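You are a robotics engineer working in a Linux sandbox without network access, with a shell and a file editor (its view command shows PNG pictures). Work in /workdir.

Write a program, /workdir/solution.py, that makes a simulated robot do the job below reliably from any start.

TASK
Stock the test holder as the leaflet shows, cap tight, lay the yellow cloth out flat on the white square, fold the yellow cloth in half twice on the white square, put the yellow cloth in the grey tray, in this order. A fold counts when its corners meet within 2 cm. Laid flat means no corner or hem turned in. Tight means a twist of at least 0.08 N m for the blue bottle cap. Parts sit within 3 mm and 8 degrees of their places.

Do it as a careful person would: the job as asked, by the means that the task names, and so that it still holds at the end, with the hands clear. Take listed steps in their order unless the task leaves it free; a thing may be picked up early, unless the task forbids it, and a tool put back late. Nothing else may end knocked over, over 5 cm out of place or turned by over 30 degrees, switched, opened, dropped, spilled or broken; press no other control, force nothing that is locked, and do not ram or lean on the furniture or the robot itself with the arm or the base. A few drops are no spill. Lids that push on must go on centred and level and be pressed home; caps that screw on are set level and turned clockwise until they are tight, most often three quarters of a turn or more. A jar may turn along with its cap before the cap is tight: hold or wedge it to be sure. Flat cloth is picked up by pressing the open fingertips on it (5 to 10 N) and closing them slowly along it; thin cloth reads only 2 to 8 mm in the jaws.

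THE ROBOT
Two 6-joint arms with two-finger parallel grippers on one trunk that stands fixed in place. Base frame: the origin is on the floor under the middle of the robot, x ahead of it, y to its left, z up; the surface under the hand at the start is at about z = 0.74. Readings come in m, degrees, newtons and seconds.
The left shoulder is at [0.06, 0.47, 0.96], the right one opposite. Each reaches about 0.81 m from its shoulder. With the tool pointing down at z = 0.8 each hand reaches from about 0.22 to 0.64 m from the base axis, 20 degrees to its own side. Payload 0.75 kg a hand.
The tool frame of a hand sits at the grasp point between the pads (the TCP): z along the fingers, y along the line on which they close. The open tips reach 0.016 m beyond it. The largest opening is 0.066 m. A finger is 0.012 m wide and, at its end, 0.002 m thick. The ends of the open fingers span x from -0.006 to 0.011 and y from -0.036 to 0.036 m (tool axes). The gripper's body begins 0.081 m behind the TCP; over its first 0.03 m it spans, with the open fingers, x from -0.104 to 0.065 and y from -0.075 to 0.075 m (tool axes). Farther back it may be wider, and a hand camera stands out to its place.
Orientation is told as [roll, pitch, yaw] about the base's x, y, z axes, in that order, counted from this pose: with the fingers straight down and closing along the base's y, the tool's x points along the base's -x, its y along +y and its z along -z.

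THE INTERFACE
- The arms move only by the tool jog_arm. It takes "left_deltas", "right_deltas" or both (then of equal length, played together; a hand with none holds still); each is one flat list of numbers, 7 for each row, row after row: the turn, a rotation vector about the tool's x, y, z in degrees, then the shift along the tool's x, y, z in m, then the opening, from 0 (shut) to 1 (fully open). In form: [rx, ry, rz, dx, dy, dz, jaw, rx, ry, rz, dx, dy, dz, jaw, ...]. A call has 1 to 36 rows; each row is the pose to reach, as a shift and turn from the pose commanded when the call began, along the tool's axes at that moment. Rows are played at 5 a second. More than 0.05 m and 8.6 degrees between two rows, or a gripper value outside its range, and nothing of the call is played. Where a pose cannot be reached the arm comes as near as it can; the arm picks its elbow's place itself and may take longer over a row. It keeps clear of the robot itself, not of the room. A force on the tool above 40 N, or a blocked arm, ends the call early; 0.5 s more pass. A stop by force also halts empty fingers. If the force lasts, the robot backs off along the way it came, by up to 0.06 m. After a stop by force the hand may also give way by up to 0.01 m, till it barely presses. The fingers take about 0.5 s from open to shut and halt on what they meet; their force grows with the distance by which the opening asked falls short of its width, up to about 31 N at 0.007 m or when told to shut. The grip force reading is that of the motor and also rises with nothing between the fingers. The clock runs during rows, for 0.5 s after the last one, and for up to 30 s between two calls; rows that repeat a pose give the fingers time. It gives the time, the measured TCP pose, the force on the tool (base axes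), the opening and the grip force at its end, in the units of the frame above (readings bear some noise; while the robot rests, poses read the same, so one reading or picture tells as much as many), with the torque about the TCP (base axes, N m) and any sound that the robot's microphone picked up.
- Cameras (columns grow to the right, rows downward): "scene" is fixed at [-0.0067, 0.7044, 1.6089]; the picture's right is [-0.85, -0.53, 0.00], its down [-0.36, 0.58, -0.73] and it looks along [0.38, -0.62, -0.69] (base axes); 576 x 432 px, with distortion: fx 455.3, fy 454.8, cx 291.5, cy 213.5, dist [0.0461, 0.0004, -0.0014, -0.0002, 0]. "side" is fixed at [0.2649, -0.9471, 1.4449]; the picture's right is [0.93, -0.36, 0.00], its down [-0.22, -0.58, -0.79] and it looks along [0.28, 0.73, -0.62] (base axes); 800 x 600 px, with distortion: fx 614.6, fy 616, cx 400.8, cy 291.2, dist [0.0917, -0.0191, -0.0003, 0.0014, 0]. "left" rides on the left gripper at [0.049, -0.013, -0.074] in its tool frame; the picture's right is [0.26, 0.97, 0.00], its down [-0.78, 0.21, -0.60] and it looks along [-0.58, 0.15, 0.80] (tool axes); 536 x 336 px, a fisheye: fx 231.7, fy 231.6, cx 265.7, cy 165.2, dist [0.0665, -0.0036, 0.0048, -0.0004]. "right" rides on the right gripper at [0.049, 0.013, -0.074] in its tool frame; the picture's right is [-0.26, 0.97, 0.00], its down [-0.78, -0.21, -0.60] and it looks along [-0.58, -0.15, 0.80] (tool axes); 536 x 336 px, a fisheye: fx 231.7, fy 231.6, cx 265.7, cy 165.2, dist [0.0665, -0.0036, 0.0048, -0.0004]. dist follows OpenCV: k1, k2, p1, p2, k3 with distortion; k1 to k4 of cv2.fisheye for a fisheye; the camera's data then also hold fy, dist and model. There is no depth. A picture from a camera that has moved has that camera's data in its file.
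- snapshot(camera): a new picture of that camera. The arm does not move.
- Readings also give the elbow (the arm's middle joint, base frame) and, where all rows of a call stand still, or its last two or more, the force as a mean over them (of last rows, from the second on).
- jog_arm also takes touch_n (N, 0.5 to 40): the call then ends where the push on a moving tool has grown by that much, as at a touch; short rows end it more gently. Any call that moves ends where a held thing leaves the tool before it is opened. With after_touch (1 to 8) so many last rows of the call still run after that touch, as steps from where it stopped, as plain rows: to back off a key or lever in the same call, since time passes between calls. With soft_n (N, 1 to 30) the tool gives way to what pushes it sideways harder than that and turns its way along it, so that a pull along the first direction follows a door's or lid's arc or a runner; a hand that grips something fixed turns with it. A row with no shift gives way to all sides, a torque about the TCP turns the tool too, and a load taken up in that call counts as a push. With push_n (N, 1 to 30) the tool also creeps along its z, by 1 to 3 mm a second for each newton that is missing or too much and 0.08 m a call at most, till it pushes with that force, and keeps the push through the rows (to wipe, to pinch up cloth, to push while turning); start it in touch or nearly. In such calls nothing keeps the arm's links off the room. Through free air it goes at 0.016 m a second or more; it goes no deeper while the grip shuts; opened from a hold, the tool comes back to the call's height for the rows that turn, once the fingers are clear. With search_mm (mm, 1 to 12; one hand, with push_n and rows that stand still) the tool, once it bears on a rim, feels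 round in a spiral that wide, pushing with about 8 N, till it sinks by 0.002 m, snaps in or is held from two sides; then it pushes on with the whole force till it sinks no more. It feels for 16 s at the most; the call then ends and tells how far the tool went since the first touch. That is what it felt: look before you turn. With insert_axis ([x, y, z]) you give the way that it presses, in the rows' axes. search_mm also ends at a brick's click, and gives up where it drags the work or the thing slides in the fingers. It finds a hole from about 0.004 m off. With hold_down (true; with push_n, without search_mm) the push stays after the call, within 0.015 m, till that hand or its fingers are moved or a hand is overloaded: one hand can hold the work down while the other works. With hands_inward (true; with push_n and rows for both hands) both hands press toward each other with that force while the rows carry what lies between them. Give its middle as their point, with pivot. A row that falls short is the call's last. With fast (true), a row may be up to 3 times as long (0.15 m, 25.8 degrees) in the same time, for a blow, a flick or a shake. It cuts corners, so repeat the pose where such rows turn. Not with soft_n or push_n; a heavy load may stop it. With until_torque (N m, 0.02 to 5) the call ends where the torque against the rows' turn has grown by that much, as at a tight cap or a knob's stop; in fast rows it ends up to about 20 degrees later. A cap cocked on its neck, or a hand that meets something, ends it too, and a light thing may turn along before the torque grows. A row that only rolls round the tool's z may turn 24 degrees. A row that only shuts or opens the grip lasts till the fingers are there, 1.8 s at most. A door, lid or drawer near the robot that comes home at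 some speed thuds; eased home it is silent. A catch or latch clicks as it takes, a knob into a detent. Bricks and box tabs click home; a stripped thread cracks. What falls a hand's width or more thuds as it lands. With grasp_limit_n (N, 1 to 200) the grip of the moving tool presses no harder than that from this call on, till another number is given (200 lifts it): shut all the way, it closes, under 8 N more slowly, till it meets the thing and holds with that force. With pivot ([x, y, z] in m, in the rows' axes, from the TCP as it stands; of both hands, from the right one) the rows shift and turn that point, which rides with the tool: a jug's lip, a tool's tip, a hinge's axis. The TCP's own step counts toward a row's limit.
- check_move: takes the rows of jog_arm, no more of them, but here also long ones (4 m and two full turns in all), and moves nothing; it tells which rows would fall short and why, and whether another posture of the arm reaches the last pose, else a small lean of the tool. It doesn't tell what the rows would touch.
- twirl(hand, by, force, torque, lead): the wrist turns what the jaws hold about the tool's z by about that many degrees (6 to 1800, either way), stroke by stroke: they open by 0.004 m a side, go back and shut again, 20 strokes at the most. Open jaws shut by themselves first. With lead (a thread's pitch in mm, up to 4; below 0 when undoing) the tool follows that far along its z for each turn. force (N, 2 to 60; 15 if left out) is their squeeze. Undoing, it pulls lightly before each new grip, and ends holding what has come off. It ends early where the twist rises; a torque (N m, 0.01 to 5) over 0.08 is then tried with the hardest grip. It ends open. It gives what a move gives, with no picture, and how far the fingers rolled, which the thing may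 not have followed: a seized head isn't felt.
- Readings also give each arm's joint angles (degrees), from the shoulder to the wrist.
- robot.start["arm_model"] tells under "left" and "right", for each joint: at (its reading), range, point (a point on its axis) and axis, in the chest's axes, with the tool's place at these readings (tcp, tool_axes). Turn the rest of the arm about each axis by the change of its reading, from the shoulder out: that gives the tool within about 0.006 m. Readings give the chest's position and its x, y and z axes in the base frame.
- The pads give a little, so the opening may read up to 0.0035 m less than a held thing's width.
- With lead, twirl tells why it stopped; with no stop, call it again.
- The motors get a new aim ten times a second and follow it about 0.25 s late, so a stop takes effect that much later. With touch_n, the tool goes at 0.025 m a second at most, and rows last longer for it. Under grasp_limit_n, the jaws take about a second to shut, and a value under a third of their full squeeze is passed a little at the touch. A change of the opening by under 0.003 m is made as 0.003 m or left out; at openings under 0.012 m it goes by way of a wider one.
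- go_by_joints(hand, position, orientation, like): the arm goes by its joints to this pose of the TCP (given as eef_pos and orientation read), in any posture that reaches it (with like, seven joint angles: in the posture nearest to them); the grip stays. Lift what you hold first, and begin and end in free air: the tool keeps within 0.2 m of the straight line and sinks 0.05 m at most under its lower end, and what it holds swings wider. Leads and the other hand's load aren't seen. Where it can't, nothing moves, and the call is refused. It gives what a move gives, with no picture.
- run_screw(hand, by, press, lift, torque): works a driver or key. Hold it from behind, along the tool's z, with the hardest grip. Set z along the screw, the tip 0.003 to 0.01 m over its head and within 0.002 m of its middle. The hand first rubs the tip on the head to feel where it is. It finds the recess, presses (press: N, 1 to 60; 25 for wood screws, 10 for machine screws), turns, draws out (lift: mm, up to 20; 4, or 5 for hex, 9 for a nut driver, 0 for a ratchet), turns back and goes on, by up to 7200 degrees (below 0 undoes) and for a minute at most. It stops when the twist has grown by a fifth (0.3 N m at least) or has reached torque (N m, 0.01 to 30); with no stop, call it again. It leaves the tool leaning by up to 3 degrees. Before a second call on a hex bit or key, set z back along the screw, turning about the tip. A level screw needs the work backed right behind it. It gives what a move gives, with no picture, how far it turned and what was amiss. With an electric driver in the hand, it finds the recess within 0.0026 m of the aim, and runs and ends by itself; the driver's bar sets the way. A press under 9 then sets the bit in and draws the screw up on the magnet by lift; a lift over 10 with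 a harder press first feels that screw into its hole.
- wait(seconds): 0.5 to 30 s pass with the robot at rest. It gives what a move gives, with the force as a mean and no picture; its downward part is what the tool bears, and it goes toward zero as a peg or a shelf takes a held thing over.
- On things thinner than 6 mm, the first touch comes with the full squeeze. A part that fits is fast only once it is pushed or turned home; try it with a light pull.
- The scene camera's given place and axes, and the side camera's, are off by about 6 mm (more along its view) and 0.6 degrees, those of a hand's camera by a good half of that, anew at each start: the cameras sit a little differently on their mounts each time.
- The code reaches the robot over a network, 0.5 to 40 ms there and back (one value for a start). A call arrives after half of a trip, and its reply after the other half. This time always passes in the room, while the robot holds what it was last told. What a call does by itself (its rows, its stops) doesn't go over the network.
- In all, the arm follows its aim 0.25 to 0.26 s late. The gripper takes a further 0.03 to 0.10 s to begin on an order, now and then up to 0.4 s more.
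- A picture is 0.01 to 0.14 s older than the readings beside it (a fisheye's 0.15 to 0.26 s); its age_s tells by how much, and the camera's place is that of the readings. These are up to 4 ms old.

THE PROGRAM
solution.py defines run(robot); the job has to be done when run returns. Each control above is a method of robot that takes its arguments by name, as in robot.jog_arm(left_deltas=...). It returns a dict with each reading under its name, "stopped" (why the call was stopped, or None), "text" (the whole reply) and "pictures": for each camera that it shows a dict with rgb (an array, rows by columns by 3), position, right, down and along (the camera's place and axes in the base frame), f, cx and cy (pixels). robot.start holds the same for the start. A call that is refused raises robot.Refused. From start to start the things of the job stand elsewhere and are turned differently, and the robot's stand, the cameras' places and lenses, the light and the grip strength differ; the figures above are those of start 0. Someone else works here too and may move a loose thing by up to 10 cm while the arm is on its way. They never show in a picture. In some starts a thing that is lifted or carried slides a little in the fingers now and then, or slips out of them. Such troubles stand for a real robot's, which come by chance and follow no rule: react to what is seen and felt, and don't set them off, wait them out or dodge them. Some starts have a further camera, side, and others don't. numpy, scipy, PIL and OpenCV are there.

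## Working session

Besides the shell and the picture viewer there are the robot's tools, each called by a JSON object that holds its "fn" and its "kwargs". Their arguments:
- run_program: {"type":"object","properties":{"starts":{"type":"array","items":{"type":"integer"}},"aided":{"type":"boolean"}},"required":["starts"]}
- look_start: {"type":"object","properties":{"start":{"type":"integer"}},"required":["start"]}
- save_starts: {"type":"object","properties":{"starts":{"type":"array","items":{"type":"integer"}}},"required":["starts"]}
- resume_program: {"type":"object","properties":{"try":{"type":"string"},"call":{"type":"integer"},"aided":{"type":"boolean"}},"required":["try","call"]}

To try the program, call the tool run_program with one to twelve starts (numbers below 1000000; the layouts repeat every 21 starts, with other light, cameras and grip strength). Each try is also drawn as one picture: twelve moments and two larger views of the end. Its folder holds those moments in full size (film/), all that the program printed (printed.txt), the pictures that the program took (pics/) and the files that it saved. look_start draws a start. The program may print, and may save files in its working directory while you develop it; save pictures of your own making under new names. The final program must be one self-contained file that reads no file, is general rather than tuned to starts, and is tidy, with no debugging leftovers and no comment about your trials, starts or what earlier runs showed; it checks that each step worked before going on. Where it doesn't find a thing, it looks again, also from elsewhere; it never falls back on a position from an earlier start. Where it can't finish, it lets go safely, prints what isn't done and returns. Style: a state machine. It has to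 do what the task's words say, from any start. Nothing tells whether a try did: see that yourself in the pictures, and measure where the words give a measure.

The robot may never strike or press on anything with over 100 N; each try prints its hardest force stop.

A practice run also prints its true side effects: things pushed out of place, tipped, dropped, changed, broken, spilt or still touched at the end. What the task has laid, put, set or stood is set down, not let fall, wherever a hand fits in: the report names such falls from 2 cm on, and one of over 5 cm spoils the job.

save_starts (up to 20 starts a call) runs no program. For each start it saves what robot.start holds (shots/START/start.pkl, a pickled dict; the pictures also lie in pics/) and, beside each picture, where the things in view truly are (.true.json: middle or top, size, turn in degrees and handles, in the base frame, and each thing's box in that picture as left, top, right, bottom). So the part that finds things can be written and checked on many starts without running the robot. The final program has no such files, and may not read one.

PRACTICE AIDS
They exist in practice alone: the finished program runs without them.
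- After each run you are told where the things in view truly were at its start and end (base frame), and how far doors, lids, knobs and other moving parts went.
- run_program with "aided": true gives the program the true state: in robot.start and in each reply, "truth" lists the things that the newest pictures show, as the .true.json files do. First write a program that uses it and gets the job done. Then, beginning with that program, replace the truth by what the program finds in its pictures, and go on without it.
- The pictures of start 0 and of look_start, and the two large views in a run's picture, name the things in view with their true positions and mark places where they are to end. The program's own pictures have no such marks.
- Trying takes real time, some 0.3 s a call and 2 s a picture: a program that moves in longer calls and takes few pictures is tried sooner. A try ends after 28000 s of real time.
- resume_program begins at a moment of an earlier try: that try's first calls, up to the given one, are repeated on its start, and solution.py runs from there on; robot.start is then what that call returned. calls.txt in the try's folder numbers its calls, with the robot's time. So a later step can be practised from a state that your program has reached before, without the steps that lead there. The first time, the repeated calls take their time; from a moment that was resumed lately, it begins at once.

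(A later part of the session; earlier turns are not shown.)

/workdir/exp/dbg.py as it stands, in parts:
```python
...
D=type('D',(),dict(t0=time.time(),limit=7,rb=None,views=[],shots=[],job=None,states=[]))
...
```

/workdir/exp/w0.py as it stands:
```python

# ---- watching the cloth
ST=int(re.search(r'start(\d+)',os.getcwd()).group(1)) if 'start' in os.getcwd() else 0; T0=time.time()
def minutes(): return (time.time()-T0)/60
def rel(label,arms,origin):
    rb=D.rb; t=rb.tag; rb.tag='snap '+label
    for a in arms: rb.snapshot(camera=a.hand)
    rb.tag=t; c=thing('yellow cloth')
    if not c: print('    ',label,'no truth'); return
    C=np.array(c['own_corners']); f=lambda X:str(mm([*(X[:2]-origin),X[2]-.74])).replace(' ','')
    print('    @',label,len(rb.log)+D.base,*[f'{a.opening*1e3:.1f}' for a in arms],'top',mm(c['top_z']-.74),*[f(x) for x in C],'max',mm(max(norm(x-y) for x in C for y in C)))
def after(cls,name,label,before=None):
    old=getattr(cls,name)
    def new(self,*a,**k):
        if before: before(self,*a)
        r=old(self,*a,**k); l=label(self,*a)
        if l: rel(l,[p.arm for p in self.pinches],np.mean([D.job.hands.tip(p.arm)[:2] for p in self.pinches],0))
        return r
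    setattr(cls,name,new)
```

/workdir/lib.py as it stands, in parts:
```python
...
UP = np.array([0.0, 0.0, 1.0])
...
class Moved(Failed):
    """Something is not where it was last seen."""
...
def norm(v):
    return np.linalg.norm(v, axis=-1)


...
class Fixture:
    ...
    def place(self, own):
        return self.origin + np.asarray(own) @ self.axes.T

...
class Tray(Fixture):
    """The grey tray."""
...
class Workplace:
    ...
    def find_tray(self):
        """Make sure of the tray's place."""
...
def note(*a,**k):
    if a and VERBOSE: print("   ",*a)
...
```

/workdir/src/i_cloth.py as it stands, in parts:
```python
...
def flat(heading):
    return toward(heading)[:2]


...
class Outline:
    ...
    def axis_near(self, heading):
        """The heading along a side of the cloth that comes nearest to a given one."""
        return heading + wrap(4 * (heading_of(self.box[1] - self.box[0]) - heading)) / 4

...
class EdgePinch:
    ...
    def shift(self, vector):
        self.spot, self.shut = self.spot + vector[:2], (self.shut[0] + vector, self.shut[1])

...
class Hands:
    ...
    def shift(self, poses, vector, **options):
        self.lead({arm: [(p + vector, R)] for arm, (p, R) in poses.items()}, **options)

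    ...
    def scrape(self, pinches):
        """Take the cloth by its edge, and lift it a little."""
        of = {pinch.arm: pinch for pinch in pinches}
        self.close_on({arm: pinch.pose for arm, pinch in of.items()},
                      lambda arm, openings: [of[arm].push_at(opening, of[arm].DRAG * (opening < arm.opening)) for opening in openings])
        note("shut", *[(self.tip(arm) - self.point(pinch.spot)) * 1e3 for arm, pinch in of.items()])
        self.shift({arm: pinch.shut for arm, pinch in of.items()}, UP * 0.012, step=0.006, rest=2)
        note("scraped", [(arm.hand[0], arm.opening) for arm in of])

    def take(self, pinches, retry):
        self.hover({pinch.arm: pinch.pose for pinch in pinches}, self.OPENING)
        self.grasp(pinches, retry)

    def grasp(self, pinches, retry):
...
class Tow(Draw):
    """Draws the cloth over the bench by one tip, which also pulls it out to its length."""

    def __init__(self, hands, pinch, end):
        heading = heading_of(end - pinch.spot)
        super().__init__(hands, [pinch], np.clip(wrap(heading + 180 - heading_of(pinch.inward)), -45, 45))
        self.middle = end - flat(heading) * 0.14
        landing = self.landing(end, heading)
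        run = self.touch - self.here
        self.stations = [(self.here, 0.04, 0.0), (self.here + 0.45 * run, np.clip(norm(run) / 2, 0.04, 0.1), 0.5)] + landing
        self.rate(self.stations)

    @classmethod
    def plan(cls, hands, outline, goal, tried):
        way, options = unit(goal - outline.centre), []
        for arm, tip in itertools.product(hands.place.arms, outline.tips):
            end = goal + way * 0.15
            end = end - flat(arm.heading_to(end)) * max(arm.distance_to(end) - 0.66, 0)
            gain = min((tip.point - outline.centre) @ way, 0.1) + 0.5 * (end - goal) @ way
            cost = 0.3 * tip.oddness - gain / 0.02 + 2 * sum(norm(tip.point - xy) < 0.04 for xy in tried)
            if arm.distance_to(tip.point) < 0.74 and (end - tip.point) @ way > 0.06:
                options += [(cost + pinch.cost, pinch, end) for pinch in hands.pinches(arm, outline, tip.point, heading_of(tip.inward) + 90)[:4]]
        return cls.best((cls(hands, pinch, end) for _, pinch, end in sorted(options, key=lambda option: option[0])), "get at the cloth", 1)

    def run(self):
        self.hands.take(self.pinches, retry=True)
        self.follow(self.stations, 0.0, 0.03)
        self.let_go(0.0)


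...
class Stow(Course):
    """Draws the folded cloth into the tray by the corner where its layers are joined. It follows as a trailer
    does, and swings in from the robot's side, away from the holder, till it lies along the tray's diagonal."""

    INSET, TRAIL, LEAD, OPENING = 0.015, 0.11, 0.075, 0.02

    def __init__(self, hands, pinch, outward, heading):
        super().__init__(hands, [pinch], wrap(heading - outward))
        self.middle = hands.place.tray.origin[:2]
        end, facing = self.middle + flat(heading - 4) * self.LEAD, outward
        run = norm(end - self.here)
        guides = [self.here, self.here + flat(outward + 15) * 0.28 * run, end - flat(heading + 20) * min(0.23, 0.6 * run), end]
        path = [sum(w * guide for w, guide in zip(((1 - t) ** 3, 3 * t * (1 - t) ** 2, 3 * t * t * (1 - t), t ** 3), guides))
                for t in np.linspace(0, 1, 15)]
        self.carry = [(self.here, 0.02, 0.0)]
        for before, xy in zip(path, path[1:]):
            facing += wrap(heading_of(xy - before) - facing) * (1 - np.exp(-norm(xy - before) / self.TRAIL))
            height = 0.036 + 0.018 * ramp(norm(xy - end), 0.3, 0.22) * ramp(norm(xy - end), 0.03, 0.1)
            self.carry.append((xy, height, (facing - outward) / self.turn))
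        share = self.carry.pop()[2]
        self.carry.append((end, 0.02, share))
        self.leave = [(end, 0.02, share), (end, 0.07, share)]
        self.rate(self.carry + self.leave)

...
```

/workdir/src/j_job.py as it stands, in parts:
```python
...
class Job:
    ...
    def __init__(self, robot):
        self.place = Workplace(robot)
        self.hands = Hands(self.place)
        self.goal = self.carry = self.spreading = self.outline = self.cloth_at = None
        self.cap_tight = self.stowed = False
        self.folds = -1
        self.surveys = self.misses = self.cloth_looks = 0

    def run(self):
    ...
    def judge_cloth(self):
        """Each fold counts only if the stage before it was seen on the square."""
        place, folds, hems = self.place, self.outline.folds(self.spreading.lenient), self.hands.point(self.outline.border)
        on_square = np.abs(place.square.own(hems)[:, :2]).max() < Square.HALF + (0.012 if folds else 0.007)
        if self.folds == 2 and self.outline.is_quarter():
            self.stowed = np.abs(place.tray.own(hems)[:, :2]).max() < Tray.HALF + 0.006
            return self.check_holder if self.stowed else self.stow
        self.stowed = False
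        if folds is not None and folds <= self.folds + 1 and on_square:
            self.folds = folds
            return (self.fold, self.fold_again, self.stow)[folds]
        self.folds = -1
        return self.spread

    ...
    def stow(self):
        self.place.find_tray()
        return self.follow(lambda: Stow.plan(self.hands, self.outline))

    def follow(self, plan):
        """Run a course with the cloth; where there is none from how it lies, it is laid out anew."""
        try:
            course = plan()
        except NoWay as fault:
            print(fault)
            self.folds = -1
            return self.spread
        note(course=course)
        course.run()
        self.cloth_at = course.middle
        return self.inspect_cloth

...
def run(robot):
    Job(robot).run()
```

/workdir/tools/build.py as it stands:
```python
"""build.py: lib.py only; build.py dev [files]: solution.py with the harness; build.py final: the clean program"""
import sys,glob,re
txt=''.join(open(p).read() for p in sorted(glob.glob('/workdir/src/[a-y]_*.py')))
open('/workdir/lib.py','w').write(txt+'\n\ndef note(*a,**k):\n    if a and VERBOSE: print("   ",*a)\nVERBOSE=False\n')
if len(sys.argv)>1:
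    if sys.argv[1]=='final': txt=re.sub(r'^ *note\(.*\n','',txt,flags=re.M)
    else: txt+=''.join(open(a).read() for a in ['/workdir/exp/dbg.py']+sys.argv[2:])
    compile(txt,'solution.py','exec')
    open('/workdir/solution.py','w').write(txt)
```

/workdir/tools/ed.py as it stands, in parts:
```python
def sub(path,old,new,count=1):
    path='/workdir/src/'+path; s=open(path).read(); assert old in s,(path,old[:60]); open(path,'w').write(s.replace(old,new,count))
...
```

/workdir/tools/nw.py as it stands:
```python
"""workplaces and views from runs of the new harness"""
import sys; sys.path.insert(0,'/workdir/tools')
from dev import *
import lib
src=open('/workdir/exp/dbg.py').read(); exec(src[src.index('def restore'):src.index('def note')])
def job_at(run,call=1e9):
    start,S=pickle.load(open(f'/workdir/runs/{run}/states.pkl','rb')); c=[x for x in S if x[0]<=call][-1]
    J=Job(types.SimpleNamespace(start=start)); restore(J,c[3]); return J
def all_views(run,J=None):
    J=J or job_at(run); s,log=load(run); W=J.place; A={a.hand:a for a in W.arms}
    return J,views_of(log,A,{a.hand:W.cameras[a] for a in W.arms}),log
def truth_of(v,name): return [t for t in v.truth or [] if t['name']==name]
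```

```bash
cd /workdir && cat src/b_arm.py
```

```text
# ---------------------------------------------------------------- arms

# A finger at some places along the tool's z: its span in x, and its inner and outer face beyond the opening.
FINGER = 0.001 * np.array([[-80, -24, 24, 7.0, 26.0], [-52, -28, 29, 6.5, 26.0], [-36, -21, 20, 5.0, 23.5],
                           [10, -2.5, 9, 0.5, 4.0], [16, -0.5, 8, 0.0, 2.0]]).T


HAND_BALLS = 0.001 * np.array([[3, 0, 0, 25], [0, 0, -45, 45], [0, -50, -90, 36], [0, 50, -90, 36], [0, 0, -100, 45],
                               [48, 0, -85, 32], [-80, 0, -105, 38], [-80, 0, -135, 38]])


def finger_distance(X, opening):
    """Roughly how far points, in tool axes, lie from the fingers."""
    x, y, z = X[..., 0], np.abs(X[..., 1]) - opening / 2, X[..., 2]
    low, high, inner, outer = (np.interp(z, FINGER[0], column) for column in FINGER[1:])
    return np.maximum.reduce([low - x, x - high, inner - y, y - outer, z - FINGER[0, -1]])


def hand_points(opening):
    """Points all over a hand, in tool axes, and the room that each should keep."""
    fingers = [[x, side * (y + opening / 2), z] for z in (0.016, 0.01, 0.002, -0.008, -0.02, -0.036, -0.052, -0.07)
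               for low, high, *faces in [[np.interp(z, FINGER[0], column) for column in FINGER[1:]]]
               for x in np.linspace(low, high, 4) for y in faces for side in (-1, 1)]
    blocks = [((-25, 25), range(-75, 76, 25), (-78, -103)), ((40, 65), (-25, 0, 25), (-80, -100)),
              ((-108, -85, -60), (-28, 0, 28), (-98, -140)), ((-38, 0, 38), (-38, 0, 38), (-140, -200))]
    body = 0.001 * np.array([point for block in blocks for point in itertools.product(*block)])
    return np.vstack([fingers, body]), np.r_[np.zeros(len(fingers)), np.full(len(body), 0.008)]


class Chain:
    """The kinematics of one arm, as its motors tell them."""

    USED = [0, 1, 3, 4, 5, 6]
    MASSES = np.array([0.79, 0.32, 0.41, 0.12, 0.6])

    def __init__(self, model, chest, chest_axes):
        self.zero = np.radians(np.array(model["at"])[self.USED])
        self.limits = np.radians(np.array(model["range"])[self.USED])
        self.points = np.array(model["point"])[self.USED] @ chest_axes + chest
        self.axes = unit(np.array(model["axis"])[self.USED] @ chest_axes)
        self.tcp = np.array(model["tcp"]) @ chest_axes + chest
        self.tool = nearest_rotation((np.array(model["tool_axes"]) @ chest_axes).T)
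        self.shoulder = self.points[1]

    def frames(self, q):
        R, t, axes, points = np.eye(3), np.zeros(3), np.empty((6, 3)), np.empty((6, 3))
        for j in range(6):
            axes[j], points[j] = R @ self.axes[j], R @ self.points[j] + t
            R = R @ rotation(self.axes[j] * (q[j] - self.zero[j]))
            t = points[j] - R @ self.points[j]
        return R @ self.tcp + t, R @ self.tool, axes, points

    def pose(self, q):
        return self.frames(q)[:2]

    def jacobian(self, q, point=None):
        p, _, axes, points = self.frames(q)
        return np.vstack([np.cross(axes, (p if point is None else point) - points).T, axes.T])

    def posture(self, p, R):
        """Joint angles with the elbow up and the wrist bent down that come near a pose."""
        wrist = p - R[:, 2] * norm(self.tcp - self.points[4])
        span = wrist - self.shoulder
        upper, fore = self.points[2] - self.shoulder, self.points[4] - self.points[2]
        a, b, c = norm(upper), norm(fore), norm(span)
        if not abs(a - b) + 0.1 < c < a + b - 0.002:
            return None
        out = unit(at_height(upper + fore, 0.0))
        slope = lambda v: np.arctan2(v[2], v @ out)
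        upper_slope = np.arcsin(span[2] / c) + np.arccos((a * a + c * c - b * b) / (2 * a * c))
        fore_slope = np.arcsin(span[2] / c) - np.arccos((b * b + c * c - a * a) / (2 * b * c))
        q = self.zero.copy()
        q[0] += np.radians(wrap(heading_of(span) - heading_of(out))) * np.sign(self.axes[0, 2])
        q[1] += slope(upper) - upper_slope
        q[2] += slope(fore) - fore_slope - (slope(upper) - upper_slope)
        q[3:] = 0.0
        _, straight, axes, _ = self.frames(q)
        forward, across = straight[:, 2], axes[4]
        bend = np.cross(forward, R[:, 2])
        q[4] = np.arctan2(norm(bend), forward @ R[:, 2])
        q[3] = np.arctan2(np.cross(across, bend) @ axes[3], across @ bend)
        _, unrolled, axes, _ = self.frames(q)
        q[5] = np.arctan2(np.cross(unrolled[:, 0], R[:, 0]) @ axes[5], unrolled[:, 0] @ R[:, 0])
        return q

    def weight_torque(self, q):
        _, R, axes, points = self.frames(q)
        middles = np.vstack([(points[1:5] + points[2:6]) / 2, points[5] + R @ [-0.015, 0.0, 0.01]])
        return np.array([axes[j] @ np.cross(middles[j - 1:] - points[j], -9.81 * UP).T @ self.MASSES[j - 1:]
                         for j in (1, 2)])


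class Arm:
    """One arm. Poses are true poses: the calibrated joint offsets, sag and friction are allowed for."""

    STEP, STEP_DEGREES = 0.04, 7.5
    MAX_OPENING = 0.066
    GIVE = np.radians([0.55, 0.3, 0.25, 1.2, 1.2, 5.7])
    LEAST, MOST = np.radians([[-180, -180, 11, -123, 7, -180], [78, 180, 180, 123, 180, 180]])

    def __init__(self, robot, hand):
        start = robot.start
        self.robot, self.hand = robot, hand
        self.chain = Chain(start["arm_model"][hand], np.array(start["chest position"]), np.array(start["chest axes"]))
        self.offsets, self.touches = np.zeros(6), []
        self.jaw = 1.0
        self.read(start, astray=True)

    def read(self, reply, astray=False):
        """Take in a reply; `astray` tells that the call has left the commanded pose unknown."""
        self.reply = reply
        self.opening, self.squeeze = reply[self.hand + "_opening"], reply[self.hand + "_gripper_force"]
        self.force = np.array(reply.get(self.hand + "_mean force", reply[self.hand + "_wrist_force"]))
        q = np.radians(np.array(reply[self.hand + "_joint angles"])[Chain.USED])
        p, R = self.chain.pose(q)
        weights = np.array([1, 1, 1, 0.15, 0.15, 0.15])
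        J = self.chain.jacobian(q) * weights[:, None]
        miss = np.r_[reply[self.hand + "_eef_pos"] - p, turn_of(from_angles(reply[self.hand + "_orientation"]) @ R.T)] * weights
        self.q = q + np.linalg.solve(J.T @ J + 0.15 ** 2 * np.eye(6), J.T @ miss)
        self.stopped = reply.get("stopped") or ("held back" if self.hand + " hand out of reach" in reply.get("text", "") else None)
        if astray or self.stopped:
            self.command, self.astray = self.q - self.lag(self.q, 0), True

    def check_stop(self):
        """A call may end because something left the fingers; any other stop is a fault."""
        if self.stopped and "left the tool" not in self.stopped:
            raise Failed(f"the {self.hand} arm was {self.stopped}")

    @property
    def pose(self):
        return self.chain.pose(self.q + self.offsets)

    def joints_for(self, p, R, margin=3.0):
        """Motor angles for a true pose, or None where it is out of reach."""
        q = self.chain.posture(np.asarray(p, float), R)
        if q is None:
            return None
        q = q - self.offsets
        low, high = np.maximum(self.chain.limits[:, 0], self.LEAST), np.minimum(self.chain.limits[:, 1], self.MOST)
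        return q if min((q - low).min(), (high - q).min()) > np.radians(margin) else None

    def strain(self, q):
        """A cost for postures near the ends of the arm's range."""
        elbow, twist, bend, roll = np.abs(np.degrees(q[2:]))
        return ramp(elbow, 45, 14) + ramp(bend, 30, 10) + 0.4 * ramp(twist, 20, 120) + 0.3 * ramp(roll, 0, 180) ** 2

    def bulk(self, q):
        """Balls that cover the arm from the elbow on: their middles and radii."""
        p, R, _, joints = self.chain.frames(q + self.offsets)
        links = np.vstack([np.linspace(joints[2], joints[4], 9), np.linspace(joints[4], p - R[:, 2] * 0.13, 4)])
        return np.vstack([p + HAND_BALLS[:, :3] @ R.T, links]), np.r_[HAND_BALLS[:, 3], np.full(len(links), 0.05)]

    def gap_to(self, other, q, other_q):
        """The room between two arms at some motor angles."""
        (mine, my_radii), (theirs, their_radii) = self.bulk(q), other.bulk(other_q)
        return (norm(mine[:, None] - theirs) - my_radii[:, None] - their_radii).min()

    def heading_to(self, point):
        return heading_of(np.asarray(point)[:2] - self.chain.shoulder[:2])

    def distance_to(self, point):
        return norm(np.asarray(point)[..., :2] - self.chain.shoulder[:2])

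    def lag(self, q, direction):
        """How far the joints rest from their command after moving in a direction (-1 to 1 for each)."""
        shoulder, elbow = self.chain.weight_torque(q)
        sag = np.array([0.0, 0.171 * shoulder, 0.163 * elbow, 0.0, 0.03, 0.0])
        friction = np.array([0.26, 0.101 * abs(shoulder), 0.40, 0.10, 0.08, 0.32])
        return np.radians(sag - friction * direction)

    def commands_for(self, path):
        """Joint commands that lead along a path of motor angles."""
        commands, before, middle = [], self.q, self.lag(self.q, 0)
        direction = np.clip((self.q - self.command - middle) / (self.lag(self.q, 1) - middle), -1, 1)
        for q in path:
            direction = np.clip(direction + (q - before) / np.radians(0.06), -1, 1)
            commands.append(q - self.lag(q, direction))
            before = q
        return commands

    def command_to_push(self, q, force):
        """The joint command with which the tool, held up at some motor angles, pushes with a force."""
        torque = np.asarray(force) @ self.chain.jacobian(q)[:3]
        return q - self.lag(q, np.clip(torque / 0.3, -1, 1)) + self.GIVE * torque

    def swing(self, q):
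        """Go by the joints, through free air; the commanded pose is known afterwards."""
        command = q - self.lag(q, np.clip((q - self.q) / np.radians(0.06), -1, 1))
        p, R = self.chain.pose(command)
        try:
            reply = self.robot.go_by_joints(hand=self.hand, position=p.tolist(), orientation=to_angles(R).tolist(),
                                            like=np.insert(np.degrees(command), 2, 0.0).tolist())
        except self.robot.Refused as refusal:
            raise Failed(f"the {self.hand} arm finds no way ({refusal})")
        self.command, self.astray = command, False
        self.read(reply)

    def rows_for(self, commands, jaws):
        p0, R0 = self.chain.pose(self.command)
        rows = []
        for command, jaw in zip(commands, jaws):
            p, R = self.chain.pose(command)
            rows += [*np.degrees(turn_of(R0.T @ R)), *(R0.T @ (p - p0)), jaw]
        return [round(float(v), 6) for v in rows]

    def rows_needed(self, poses, step, start=None):
        """How many rows each straight line through some poses takes."""
        poses = [start or self.pose] + list(poses)
        return [int(np.ceil(max(norm(p1 - p0) / step, np.degrees(norm(turn_of(R1 @ R0.T))) / self.STEP_DEGREES, 1e-6)))
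                for (p0, R0), (p1, R1) in zip(poses, poses[1:])]

    def path_through(self, poses, counts=None, start=None):
        """Motor angles along straight lines through true poses, or None where one is out of reach."""
        counts = self.rows_needed(poses, self.STEP, start) if counts is None else counts
        path = [self.joints_for(*between(first, second, (k + 1) / count), margin=-2.0)
                for first, second, count in zip([start or self.pose] + list(poses), poses, counts) for k in range(count)]
        if any(q is None for q in path) or np.abs(np.diff([path[0]] + path, axis=0)).max() > 0.6:
            return None
        return path

    def move(self, poses, **options):
        return move({self: poses}, **options)

    def shift(self, vector, **options):
        p, R = self.pose
        return self.move([(p + vector, R)], **options)

    def bear(self, q, force):
        """Push with a force on what holds the tool up at some motor angles; without force, come to rest there."""
        return play({self: [self.command_to_push(q, force)]})

    def roll(self, degrees):
        """Turn the last joint alone, clockwise as seen from the wrist. Gives the twist that it then reads."""
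        count = int(np.ceil(abs(degrees) / 20))
        commands = [self.command + np.eye(6)[5] * np.radians(degrees) * (k + 1) / count for k in range(count)]
        reply = self.robot.jog_arm(**{self.hand + "_deltas": self.rows_for(commands, [self.jaw] * count)})
        self.command = commands[-1]
        self.read(reply)
        return -np.array(reply[self.hand + "_torque"]) @ self.pose[1][:, 2]

    def aim(self, own, goal, within=0.0004):
        """Bring a point that rides with the tool over a goal, by the wrist alone, whose joints stick least."""
        for _ in range(3):
            p, R = self.pose
            miss = (goal - p - R @ own)[:2]
            if norm(miss) < within:
                break
            J = self.chain.jacobian(self.q + self.offsets, p + R @ own)[:2, 3:5]
            change = np.zeros(6)
            change[3:5] = np.linalg.solve(J.T @ J + 0.015 ** 2 * np.eye(2), J.T @ miss)
            slack = self.commands_for([self.q + change])[0] - self.command
            play({self: [self.command + np.where(change * slack > change ** 2, slack, change) * (change != 0)]})

    def grip(self, opening, rows=1, **options):
        """Set the fingers to an opening in metres, evenly over some rows."""
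        jaws = np.linspace(self.jaw, np.clip(opening / self.MAX_OPENING, 0, 1), rows + 1)[1:]
        deltas = [v for jaw in jaws for v in [0.0] * 6 + [float(jaw)]]
        self.jaw = float(jaws[-1])
        self.read(self.robot.jog_arm(**{self.hand + "_deltas": deltas}, **options), astray="push_n" in options)

    def press(self, force, rows=3, **options):
        """Creep straight down until the tool pushes with a force."""
        self.grip(self.jaw * self.MAX_OPENING, rows, push_n=force, **options)

    def pause(self, seconds=0.5):
        self.read(self.robot.wait(seconds=seconds))


def play(commands, opening=None, last_rows=None, **options):
    """Run joint commands of one arm, or of both side by side; tells whether nothing stopped them.
    The fingers go to an opening meanwhile, or only during some last rows."""
    arms = list(commands)
    given = np.array([[arm.command] + list(commands[arm]) for arm in arms]).swapaxes(0, 1)
    rows = []
    for before, after in zip(given, given[1:]):
        count = max(arm.rows_needed([arm.chain.pose(b)], 0.045, arm.chain.pose(a))[0] for arm, a, b in zip(arms, before, after))
        rows += [before + (after - before) * (k + 1) / count for k in range(count)]
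    shares = np.clip(1 - np.arange(len(rows))[::-1] / (last_rows or len(rows)), 0, 1)
    jaws = [arm.jaw + shares * (0 if opening is None else min(opening / arm.MAX_OPENING, 1) - arm.jaw) for arm in arms]
    for k in range(0, len(rows), 36):
        part = np.array(rows[k:k + 36])
        reply = arms[0].robot.jog_arm(**{arm.hand + "_deltas": arm.rows_for(part[:, n], jaws[n][k:k + 36])
                                         for n, arm in enumerate(arms)}, **options)
        for n, arm in enumerate(arms):
            arm.command, arm.jaw = part[-1, n], float(jaws[n][k:k + 36][-1])
            arm.read(reply, astray="push_n" in options)
        if any(arm.stopped for arm in arms):
            return False
    return True


def move(ways, step=Arm.STEP, rest=0, force=np.zeros(3), **options):
    """Lead one hand, or both side by side, along straight lines through true poses, maybe pushing with a force."""
    counts = np.max([arm.rows_needed(poses, step) for arm, poses in ways.items()], axis=0)
    commands = {}
    for arm, poses in ways.items():
        path = arm.path_through(poses, counts)
        if path is None:
            raise Failed(f"the {arm.hand} hand has no straight way to {np.round(poses[-1][0], 3)}")
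        commands[arm] = [command + arm.GIVE * (force @ arm.chain.jacobian(command)[:3])
                         for command in arm.commands_for(path + path[-1:] * rest)]
    return play(commands, **options)
```

```bash
cd /workdir && cat src/f_room.py; cat exp/stop.txt; cat tools/clog.py
```

```text
# ---------------------------------------------------------------- the workplace

class Workplace:
    """What is known of the bench, and the means to look at it and to get about over it."""

    BENCH_GUESS = 0.74
    # Places to look from: x, y, z, heading, lean and roll of the hand.
    SURVEY = {
        "right": [(0.42, -0.50, 1.02, 0, 0, 0), (0.54, -0.44, 0.93, 5, 0, 50), (0.60, -0.42, 0.98, 5, 10, -40),
                  (0.42, -0.30, 0.95, -20, 25, 0), (0.56, -0.26, 0.94, 25, 0, -70), (0.40, -0.33, 0.96, 65, 25, -20),
                  (0.34, -0.22, 1.03, 40, 0, -20), (0.56, -0.18, 1.0, 30, 10, 10), (0.54, -0.10, 0.95, 35, 15, 120),
                  (0.45, -0.02, 0.94, 50, 15, -50)],
        "left": [(0.40, 0.38, 1.03, -15, 0, 0), (0.52, 0.30, 0.94, -20, 0, -60), (0.58, 0.22, 1.0, -25, 10, 30),
                 (0.40, 0.24, 0.95, 10, 25, 0), (0.36, 0.16, 1.03, -45, 0, 20), (0.42, 0.26, 0.95, -75, 25, 20),
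                 (0.53, 0.10, 0.96, -35, 15, -120), (0.46, 0.03, 0.94, -48, 15, 45), (0.52, 0.08, 1.0, -40, 15, 0)],
    }

    def __init__(self, robot):
        self.robot, self.estimate = robot, Estimate()
        self.arms = [Arm(robot, hand) for hand in HANDS]
        self.cameras = {arm: Camera(arm, robot.start["pictures"][arm.hand], self.estimate) for arm in self.arms}
        self.bench, self.calibrated = self.BENCH_GUESS, False
        self.holder = self.tray = self.square = None
        self.goals, self.seated, self.loose = [], [], []
        self.clutter, self.heap, self.bare = np.zeros((3,) + BENCH_GRID.shape)

    def look(self, arm):
        arm.pause()
        return View(self.cameras[arm], self.robot.snapshot(camera=arm.hand)["pictures"][arm.hand])

    def bodies(self, without=None):
        known = self.loose + self.seated + (self.holder.tubes if self.holder else [])
        return [body for body in known if body is not without]

    def room_at(self, X, without=None, cloth=True):
        """How far points lie from everything but the bench top itself."""
        heights = BENCH_GRID.read(np.maximum(self.clutter, self.heap * cloth), X)
        room = np.where(heights > 0.002, X[..., 2] - self.bench - heights, 0.1)
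        low, high = X.reshape(-1, 3).min(0) - 0.08, X.reshape(-1, 3).max(0) + 0.08
        near = [body for body in self.bodies(without) if np.all((low < body.middle) & (body.middle < high))]
        for thing in near + [fixture for fixture in (self.holder, self.tray) if fixture]:
            room = np.minimum(room, thing.distance(X))
        return room

    def clearance(self, poses, opening, without=None, held=None, cloth=True):
        """The least room that a hand, with what it holds, has in each of some poses."""
        points, margins = hand_points(opening)
        if held:
            points, margins = np.vstack([points, held.skin]), np.r_[margins, np.full(len(held.skin), 0.004)]
        X = points @ np.array([R.T for _, R in poses]) + np.array([p for p, _ in poses])[:, None]
        over_bench = np.where(margins > 0, X[..., 2] - self.bench + 0.004, 0.1)
        return (np.minimum(self.room_at(X, without, cloth), over_bench) - margins).min(1)

    def travel(self, arm, pose, held=None, opening=None, least_rise=0.0):
        """Take a hand to a pose, going over whatever is in the way."""
        here, goal = arm.pose, arm.joints_for(*pose, margin=0.0)
        if goal is None:
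            raise Failed(f"the {arm.hand} hand cannot reach {np.round(pose[0], 3)}")
        wide = max(arm.opening, opening or 0.0)
        for level in min(here[0][2], pose[0][2]) + np.arange(0.0, 0.3, 0.02):
            up = self.raised(arm, here, max(level - here[0][2], least_rise))
            down = self.raised(arm, pose, level - pose[0][2])[::-1]
            first, last = ([arm.q] + up)[-1], (down + [goal])[0]
            across = [first + (last - first) * s for s in np.linspace(0, 1, 4 + int(np.abs(last - first).max() / 0.08))]
            room = self.clearance([arm.chain.pose(q + arm.offsets) for q in across], wide, held=held)
            ends = np.minimum(np.arange(len(room)), np.arange(len(room))[::-1])
            if np.all(room > np.minimum(0.005 * (1 + ends), 0.02)):
                break
        else:
            raise Failed(f"the {arm.hand} hand finds no clear way")
        other = self.other(arm)
        if min(arm.gap_to(other, q, other.q) for q in up + across + down + [goal]) < min(0.015, arm.gap_to(other, arm.q, other.q) - 0.004):
            raise Blocked(f"the {other.hand} arm is in the way of the other")
        if arm.astray or not held:
            if up:
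                play({arm: arm.commands_for(up)})
            up = []
            if not held and self.swing_is_safe(first, last, arm):
                if opening is not None and abs(opening - arm.opening) > 0.002:
                    arm.grip(opening)
                arm.swing(last)
                first = last
            elif arm.astray:
                arm.swing(arm.q)
        count = arm.rows_needed([arm.chain.pose(last)], 0.035, arm.chain.pose(first))[0]
        count = max(count, int(np.abs(last - first).max() / 0.13))
        path = up + [first + (last - first) * s for s in np.arange(1, count + 1) / count] + down[1:] + [goal]
        if np.abs(np.array(path) - arm.q).max() > 0.02 or opening is not None and abs(opening - arm.opening) > 0.002:
            if not play({arm: arm.commands_for(path)}, opening):
                raise Failed(f"the {arm.hand} arm was {arm.stopped}")

    def swing_is_safe(self, first, last, arm):
        return min(arm.chain.pose(q)[0][2] for q in (first, last)) > self.bench + 0.18

    @staticmethod
    def raised(arm, pose, rise):
        """Motor angles that lift a pose, drawing it in where the reach runs out."""
        path, (p, R) = [], pose
        for _ in range(int(np.ceil(rise / 0.02 - 0.1))):
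            p = p + UP * 0.02
            for inward in np.arange(0.0, 0.03, 0.004):
                q = arm.joints_for(p - toward(arm.heading_to(p)) * inward, R, margin=0.0)
                if q is not None:
                    p = p - toward(arm.heading_to(p)) * inward
                    path.append(q)
                    break
        return path

    def park(self, arm):
        side = np.sign(arm.chain.shoulder[1])
        pose = np.array([0.36, 0.52 * side, self.bench + 0.26]), tool_axes(10 * side)
        if norm(arm.pose[0] - pose[0]) > 0.1:
            self.travel(arm, pose, opening=arm.MAX_OPENING)

    def park_both(self):
        try:
            self.park(self.arms[0])
        except Blocked:
            self.park(self.arms[1])
        for arm in self.arms:
            self.park(arm)

    def free(self, arm):
        """Set down what a hand holds where it is, and raise the hand."""
        if arm.astray:
            arm.swing(arm.q)
        if arm.jaw < 0.05 and arm.opening > 0.001:
            with contextlib.suppress(Failed):
                arm.shift(UP * min(self.bench + 0.025 - arm.pose[0][2], 0.0), step=0.01, touch_n=10)
            arm.grip(max(arm.opening + 0.012, 0.03), rows=3)
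        path = self.raised(arm, arm.pose, min(self.bench + 0.16 - arm.pose[0][2], 0.06))
        if path:
            play({arm: arm.commands_for(path)})

    def other(self, arm):
        return self.arms[1 - self.arms.index(arm)]

    def look_from(self, arm, poses):
        self.park(self.other(arm))
        views = []
        for pose in poses:
            self.travel(arm, pose, opening=arm.MAX_OPENING)
            views.append(self.look(arm))
        return views

    def look_round(self, shift):
        """Views from all the places to look from, each shifted a little where the arm can do that."""
        views = []
        for arm in self.arms:
            poses = [(np.array(stand[:3]), tool_axes(*stand[3:])) for stand in self.SURVEY[arm.hand]]
            views += self.look_from(arm, [(p if arm.joints_for(p + shift, R) is None else p + shift, R) for p, R in poses])
        return views

    def look_at(self, point):
        """Views of a point from three sides, by the nearer hand."""
        arm = min(self.arms, key=lambda arm: arm.distance_to(point))
        out, poses = arm.heading_to(point), []
        for aside in (0.1, 0.0, -0.1):
            way = at_height(point - arm.chain.shoulder, 0.0) - toward(out) * 0.04 + toward(out + 90) * aside
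            p = at_height(arm.chain.shoulder + unit(way) * np.clip(norm(way), 0.3, 0.48), self.bench + 0.22)
            poses.append((p, tool_axes(out - 300 * aside, 14)))
        return self.look_from(arm, poses)

    def calibrate(self, views):
        before = self.estimate.x, self.estimate.cov
        if np.median(calibrate(self.estimate, views)) < 15:
            self.estimate.x, self.estimate.cov = before
            raise Failed("the pictures have too little in common to calibrate the arms")
        for arm in self.arms:
            arm.offsets = self.estimate[arm.hand + " joints"]
        for view in views:
            del view.depth
        self.calibrated = True

    def find_fixtures(self, views):
        whiteness = BENCH_GRID.vote(views, self.bench + 0.012, "white")[0]
        self.holder = self.holder or Holder.find(views, whiteness, self.bench)
        self.square = self.square or Square.find(views, BENCH_GRID.vote(views, self.bench, "white")[0], self.bench)
        self.tray = Tray.find(views, whiteness, self.bench) or self.tray
        if not (self.holder and self.square and self.tray):
            raise Failed("the holder, the square or the tray is not to be seen")
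        self.bench = (self.holder.origin[2] + self.square.origin[2]) / 2
        self.goals = self.goals or self.holder.stock()

    def find_tray(self):
        """Make sure of the tray's place."""
        views = self.look_at(self.tray.origin)
        tray = Tray.find(views, BENCH_GRID.vote(views, self.bench + 0.012, "white")[0], self.bench)
        if tray is None:
            self.find_fixtures(self.look_round(0.0))
        else:
            note("tray", (tray.origin - self.tray.origin) * 1e3)
            self.tray = tray

    def sits(self, views, goal):
        """Whether some views show a part in its place."""
        near = nearest_views(views, goal.at(goal.shape.length), 5) or views
        others = self.holder.tubes + [body for body in self.seated if body is not goal]
        seen, met = fit_body(near, goal, goal.middle, shifts(*np.diag([0.002, 0.002, 0.002])), others)
        colour = colour_fit(near, [seen], hiders=others)[0]
        note("sits", goal.shape.name, round(met, 2), round(colour, 2), (seen.foot - goal.foot) * 1e3)
        shows = colour > (0.2 if goal.shape is CELL else 0.42) and met + colour > 0.8
        return shows and norm((seen.foot - goal.foot)[:2]) < 0.004 and seen.foot[2] < goal.foot[2] + 0.007

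    def map_bench(self, views):
        """Note what stands where, apart from the parts and the fixtures. Gives the cells in which parts may be."""
        grid, floor = BENCH_GRID, at_height(BENCH_GRID.xy, self.bench)
        heights = skyline(views, self.bench)
        yellow, blue, black = grid.vote(views, self.bench + 0.012, "yellow", "blue", "black")
        cloth = ndimage.binary_opening(yellow > 0.6, np.ones((5, 5)))
        blue, black = (large_patches(share > 0.4, 0.003) for share in (blue, black))
        in_tray = np.abs(self.tray.own(floor)[..., :2]).max(-1) < Tray.HALF + 0.004
        modelled = ndimage.binary_dilation((self.holder.distance(floor) < 0.004) | in_tray | cloth, iterations=6)
        large = ndimage.binary_opening(heights > 0.01, np.ones((15, 15)))
        large = ndimage.binary_dilation(large & ~modelled, iterations=2)
        self.clutter = ndimage.maximum_filter(heights * large * ~modelled, 3)
        self.heap = heights * ndimage.binary_dilation(cloth, iterations=1)
        self.bare = ndimage.binary_closing(grid.vote(views, self.bench, "bench")[0] > 0.5, np.ones((7, 7)))

        front = np.median(grid.xy[0, self.bare.argmax(1), 0])
        self.clutter[grid.xy[..., 0] < front + 0.03] = 0.0

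        # Blue cloth beside the square hides its own flanks; it is a low heap that rises from its edge.
        beyond = np.abs(self.square.own(floor)[..., :2]).max(-1) - Square.HALF
        heap = ndimage.binary_propagation(blue & (beyond < 0.08), mask=blue)
        around = ndimage.distance_transform_edt(~heap) * grid.cell < 0.1 * heap.any()
        self.clutter[around] = np.minimum(self.clutter, np.clip(1.5 * (beyond - 0.01), 0, 0.06))[around]
        return ~large & ~ndimage.binary_dilation(blue | black, iterations=3)

    def take_stock(self, views):
        """Find the parts: those in their places, those on the bench, and any that have strayed."""
        free = self.map_bench(views)
        self.seated = [goal for goal in self.goals if self.sits(views, goal)]
        wanted = [goal.shape for goal in self.goals if goal not in self.seated]
        off_holder = self.holder.distance(at_height(BENCH_GRID.xy, self.bench)) > 0.004
        found = [pose for shape in dict.fromkeys(wanted) for pose in find_resting(views, self.bench, free & off_holder, shape)]
        sure = distinct(found, wanted, 0.55)
        for shape in dict.fromkeys(wanted):
            if sum(part.shape is shape for part in sure) < wanted.count(shape):
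                found += find_strayed(views, self.bench, free, shape, self.seated + sure, self.holder.tubes)
        self.loose = distinct(found, wanted, 0.33)

import sys,re
for run in sys.argv[1:]:
    print('===',run); L=open(f'/workdir/runs/{run}/out.txt').read().split('\n')
    k=[i for i,l in enumerate(L) if 'CLOTH' in l]
    if not k: continue
    out=''
    for l in L[k[0]:]:
        l=re.sub(r'\s+',' ',l.replace(', ',',')).strip()
        if 'CLOTH' in l: out+='\n'+(lambda x:x if eval(x.split()[2])<0.56 and x.split()[1]!='None' or 'released' in out[-500:] else ' '.join(x.split()[:4]))(re.sub(r' tray \d+','',re.sub(r'^(\d+) [\d.]+ CLOTH',r'\1',l)))
        elif l.startswith('true'):
            m=re.match(r'true open ([\d.]+) top (\d+) d3 (\S+) dxy (\S+) z (\S+)',l)
            if m: out+=f' |T {m[1]} top{m[2]}'+(f' d{m[3]}' if float(m[1])<0.56 and eval(m[3])[0]<60 else '')
        elif re.match(r'(Lay|Tow|Fold|Flip|Stow|Slide|Lift)',l): out+=' > '+l.split()[0]+' '+l.split()[1]+(' near' if 'way [-1' in l else ' far' if re.search(r'way \[ ?1',l) else '')
        elif l.startswith('took'): out+=' t'+','.join(str(round(float(x)*1e3,1)) for x in re.findall(r"',([\d.]+)\)",l))
        elif l.startswith('stretch'): out+=' s'+l.split()[2]
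        elif l.startswith(('lead stopped','down','tray','FAULT')): out+=' '+l[:4]+'!' if l.startswith(('lead','FAULT')) else ''
        elif l.startswith('shut'): out+=' shut'+l.split()[-2]
        elif l.startswith('VAR'): out+=' '+l
        elif l.startswith(('sits','slid','spots','tips','Keyboard')) or ' tip [' in l: pass
        elif l.startswith(('pressed','stroked','short')): out+=' '+l[:2]+str([round(float(x)) for x in l[l.index('[')+1:l.index(']')].split()]).replace(' ','')
        elif l.startswith(('released','stroke ','nudged','rise','carried','left')): out+='\n     '+re.sub(r' \d+ top',' top',l).replace('corners ','')
        elif l and '['+l[:70]+']' not in out[-200:]: out+=' ['+l[:70]+']'
    print(out.strip())
```

```bash
cd /workdir && sed -n 268,290p src/i_cloth.py && cat tools/ed.py && cat tools/sh.py
```

```text
            except Blocked:
                if attempt == 3:
                    raise
                if attempt > 0:
                    self.place.park_both()

    def hover(self, poses, opening):
        """Take the hands over their poses; a hand that has none keeps away."""
        if len(poses) == 1:
            self.place.park(self.place.other(*poses))
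        self.approach({arm: (p + UP * 0.06, R) for arm, (p, R) in poses.items()}, opening)

    def lead(self, ways, **options):
        """Lead the hands through their poses, and on to the last even if the cloth slips."""
        while not move(ways, **options):
            for arm in ways:
                arm.check_stop()
            arm, way = next(iter(ways.items()))
            nearest = int(np.argmin([norm(p - arm.pose[0]) for p, _ in way]))
            note("lead stopped", arm.stopped, [(a.opening, a.squeeze) for a in ways])
            ways = {arm: way[nearest:] for arm, way in ways.items()}

    def shift(self, poses, vector, **options):
def sub(path,old,new,count=1):
    path='/workdir/src/'+path; s=open(path).read(); assert old in s,(path,old[:60]); open(path,'w').write(s.replace(old,new,count))
def cut(path,start,end,new):
    path='/workdir/src/'+path; s=open(path).read(); i=s.index(start); j=s.index(end,i) if end else len(s); open(path,'w').write(s[:i]+new+s[j:])
"""montage of the top views saved by see(): sh.py cols size run..."""
import sys; sys.path.insert(0,'/workdir/tools')
from dev import *
def draw(s,size,half=0.2):
    c=s['centre']; k=size/2/half; g=CLOTH_GRID
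    f=lambda X:np.stack([size/2-(np.asarray(X)[...,1]-c[1])*k,size/2-(np.asarray(X)[...,0]-c[0])*k],-1)
    u,v=np.meshgrid(np.arange(size),np.arange(size)); X=np.stack([c[0]-(v-size/2)/k,c[1]-(u-size/2)/k],-1)
    im=np.ascontiguousarray(sample(s['im'],(X-g.low)/g.cell)[...,::-1])
    cv2.polylines(im,[(f(s['border'])*8).astype(np.int32)],True,(0,0,120),1,cv2.LINE_AA,3)
    if s['true']:
        for p,col in zip(s['true']['own_corners'],[(0,0,255),(255,0,0),(255,0,255),(255,255,255)]): dots(im,f(p),col,3)
    for spot,h in s['marks']:
        d=toward(h+90)[:2]*0.015; cv2.line(im,tuple(f(spot+d).astype(int).tolist()),tuple(f(spot-d).astype(int).tolist()),(0,0,0),2)
    return im
if __name__=='__main__':
    cols,size=int(sys.argv[1]),int(sys.argv[2]); ims=[];L=[]
    for run in sys.argv[3:]:
        run,_,sl=run.partition(':')
        S=pickle.load(open(f'/workdir/runs/{run}/shots.pkl','rb')); S=eval(f'S[{sl or ":"}]')
        for s in S: ims.append(draw(s,size)); L.append(f"{run[9:]} #{s['call']} {s['area']:.2f} {s['true']['lies_open'] if s['true'] else ''}")
        while len(ims)%cols and len(sys.argv)>4: ims.append(np.zeros((size,size,3),np.uint8)); L.append('')
    mont(ims,cols,'/workdir/view/a.png',labels=L)
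```

```bash
cd /workdir && cp -r src /tmp/src_065 && cat > /tmp/e1.py <<'EOF'
import sys; sys.path.insert(0,'/workdir/tools')
from ed import *
F='i_cloth.py'
sub(F,'''        note("scraped", [(arm.hand[0], arm.opening) for arm in of])
''','''        note("scraped", [(arm.hand[0], arm.opening) for arm in of])
        if min(arm.opening for arm in of) < self.THINNEST:
            self.shift({arm: pinch.shut for arm, pinch in of.items()}, UP * 0.008, rest=3, opening=0.028)
            self.shift({arm: pinch.shut for arm, pinch in of.items()}, UP * 0.06, step=0.015)
            raise Moved("the fingers did not get hold of the cloth's edge")
''')
sub(F,"INSET, TRAIL, LEAD, OPENING = 0.015, 0.11, 0.075, 0.02","INSET, TRAIL, LEAD, OPENING = 0.015, 0.11, 0.057, 0.02")
sub(F,'''        self.carry = [(self.here, 0.02, 0.0)]
''','''        self.carry, self.trail = [(self.here, 0.02, 0.0)], [(self.here - flat(outward) * self.LEAD, outward)]
''')
sub(F,'''            self.carry.append((xy, height, (facing - outward) / self.turn))
''','''            self.carry.append((xy, height, (facing - outward) / self.turn))
            self.trail.append((xy - flat(facing) * self.LEAD, facing))
''')
sub(F,'''    @classmethod
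    def plan(cls, hands, outline):
        arm, along = hands.place.arms[1], outline.axis_near(25)
''','''    def facing_at(self, centre):
        """Which way the joined corner points if the cloth has been left behind with its middle at some place."""
        return min(self.trail, key=lambda stage: norm(stage[0] - centre))[1]

    @classmethod
    def plan(cls, hands, outline, earlier):
        arm, along = hands.place.arms[1], outline.axis_near(135 + (earlier.facing_at(outline.centre) if earlier else -120))
''')
J='j_job.py'
sub(J,"self.goal = self.carry = self.spreading = self.outline = self.cloth_at = None","self.goal = self.carry = self.spreading = self.outline = self.cloth_at = self.course = None")
sub(J,"< Tray.HALF + 0.006","< Tray.HALF + 0.015")
sub(J,'''        self.place.find_tray()
        return self.follow(lambda: Stow.plan(self.hands, self.outline))
''','''        if norm(self.outline.centre - self.place.tray.origin[:2]) > 0.25:
            self.place.find_tray()
        return self.follow(lambda: Stow.plan(self.hands, self.outline, self.course if isinstance(self.course, Stow) else None))
''')
sub(J,'''            course = plan()
''','''            self.course = plan()
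''')
sub(J,'''        note(course=course)
        course.run()
        self.cloth_at = course.middle
''','''        note(course=self.course)
        self.course.run()
        self.cloth_at = self.course.middle
''')
EOF
python3 /tmp/e1.py && cat /tmp/fe.py | head -40
cat > exp/b1.py <<'EOF'

# ---- batch
D.limit=52
EOF
echo "minutes()>47" > exp/stop.txt
sed -i 's/Stow.plan(\([^)]*\))/Stow.plan(\1,None)/' /tmp/fe.py; grep -n "Stow" /tmp/fe.py
```

```text
import sys; sys.path.insert(0,'/workdir/tools')
from nw import *
import lib
def synth(c,sx,sy,ang=0):
    O=Outline.__new__(Outline); d=(CLOTH_GRID.xy-c)@np.array([flat(ang),flat(ang+90)]).T
    O.mask=(np.abs(d[...,0])<sx/2)&(np.abs(d[...,1])<sy/2); O.whole=True; O.measure(); return O
def desc(C,sts):
    out=[]
    for st in sts:
        w=C.ways([st],C.width)[0]
        out.append(' '.join(f"{a.hand[0]}{(H.tip.__func__ and (p+R@H.TIP)[:2]*1e3).round().astype(int)}l{round(angle_between(R[:,2],-UP))}h{round(heading_of(R[:,2]))}" for a,[(p,R)] in w.items()))
    return ' | '.join(out)
for run in sys.argv[1:]:
    J=job_at(run); W=J.place; H=J.hands; W.heap[:]=0; W.loose=[]
    print('==',run,'sq',W.square.origin[:2].round(3),'aim',J.spreading.aim.round(3),'tray',W.tray.origin[:2].round(3),round(heading_of(W.tray.axes[:,0])))
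    try:
        t=time.time(); F=FirstFold.plan(H,synth(J.spreading.aim,.258,.258)); print(' F1',round(F.cost,1),round(time.time()-t,1),[round(wrap(p.heading)) for p in F.pinches],'over',round((W.square.origin[1]-.15-(F.end[1]-.023))*1e3),desc(F,[F.rise[-1],F.leave[1]]))
        t=time.time(); G=SecondFold.plan(H,synth(F.middle+[0,.003],.258,.134)); print(' F2',round(G.cost,1),round(time.time()-t,1),desc(G,[(G.here,0,0),G.rise[1],G.leave[0]]))
        t=time.time(); S=Stow.plan(H,synth(G.middle,.132,.134)); print(' S',round(S.cost,1),round(time.time()-t,1),round(S.pinches[0].heading),'end facing',[[*((x[0]-S.middle)*1e3).round().astype(int).tolist(),round(-135+S.turn*x[2])] for x in S.carry[::2]],desc(S,[S.carry[0],S.leave[0]]))
    except NoWay as e: print('  ',e)
19:        t=time.time(); S=Stow.plan(H,synth(G.middle,.132,.134,None)); print(' S',round(S.cost,1),round(time.time()-t,1),round(S.pinches[0].heading),'end facing',[[*((x[0]-S.middle)*1e3).round().astype(int).tolist(),round(-135+S.turn*x[2])] for x in S.carry[::2]],desc(S,[S.carry[0],S.leave[0]]))
```

```bash
cd /workdir && sed -i 's/synth(G.middle,.132,.134,None))/synth(G.middle,.132,.134),None)/' /tmp/fe.py && python3 tools/build.py dev exp/w0.py exp/b1.py && python3 /tmp/fe.py 045_start0 045_start1 2>&1 | cut -c1-200
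```

```text
== 045_start0 sq [0.48 0.04] aim [0.48 0.04] tray [ 0.4  -0.49] 9
 F1 2.8 3.8 [90, 90] over -149 l[587 227]l16h-25 r[343 227]l52h68 | l[587  41]l39h0 r[343  41]l33h61
 F2 3.5 2.0 l[360 167]l9h-90 r[360  60]l43h90 | l[344 167]l13h-90 r[344  60]l43h90 | l[564 167]l9h-90 r[564  60]l49h46
 S 1.8 0.8 -90 end facing [[69, 549, -135], [30, 475, -126], [-10, 382, -118], [-45, 279, -112], [-65, 176, -105], [-62, 82, -95], [-29, 8, -79], [44, -37, -52]] r[472  61]l25h52 | r[ 446 -525]l7h-8
== 045_start1 sq [0.44 0.28] aim [0.42 0.26] tray [ 0.36 -0.23] 1
 F1 4.8 8.8 [-90, 82] over 12 l[556 273]l16h-22 r[312 273]l60h71 | l[556 122]l15h0 r[312 122]l33h67
 F2 3.5 7.9 l[330 247]l7h-90 r[330 140]l43h90 | l[314 247]l14h-90 r[314 140]l44h90 | l[454 247]l11h-90 r[454 140]l45h57
 S 1.4 0.5 90 end facing [[2, 369, -135], [-25, 319, -128], [-53, 260, -122], [-74, 194, -115], [-83, 127, -107], [-71, 62, -94], [-33, 4, -76], [38, -42, -52]] r[362 141]l29h64 | r[ 398 -270]l7h31
```

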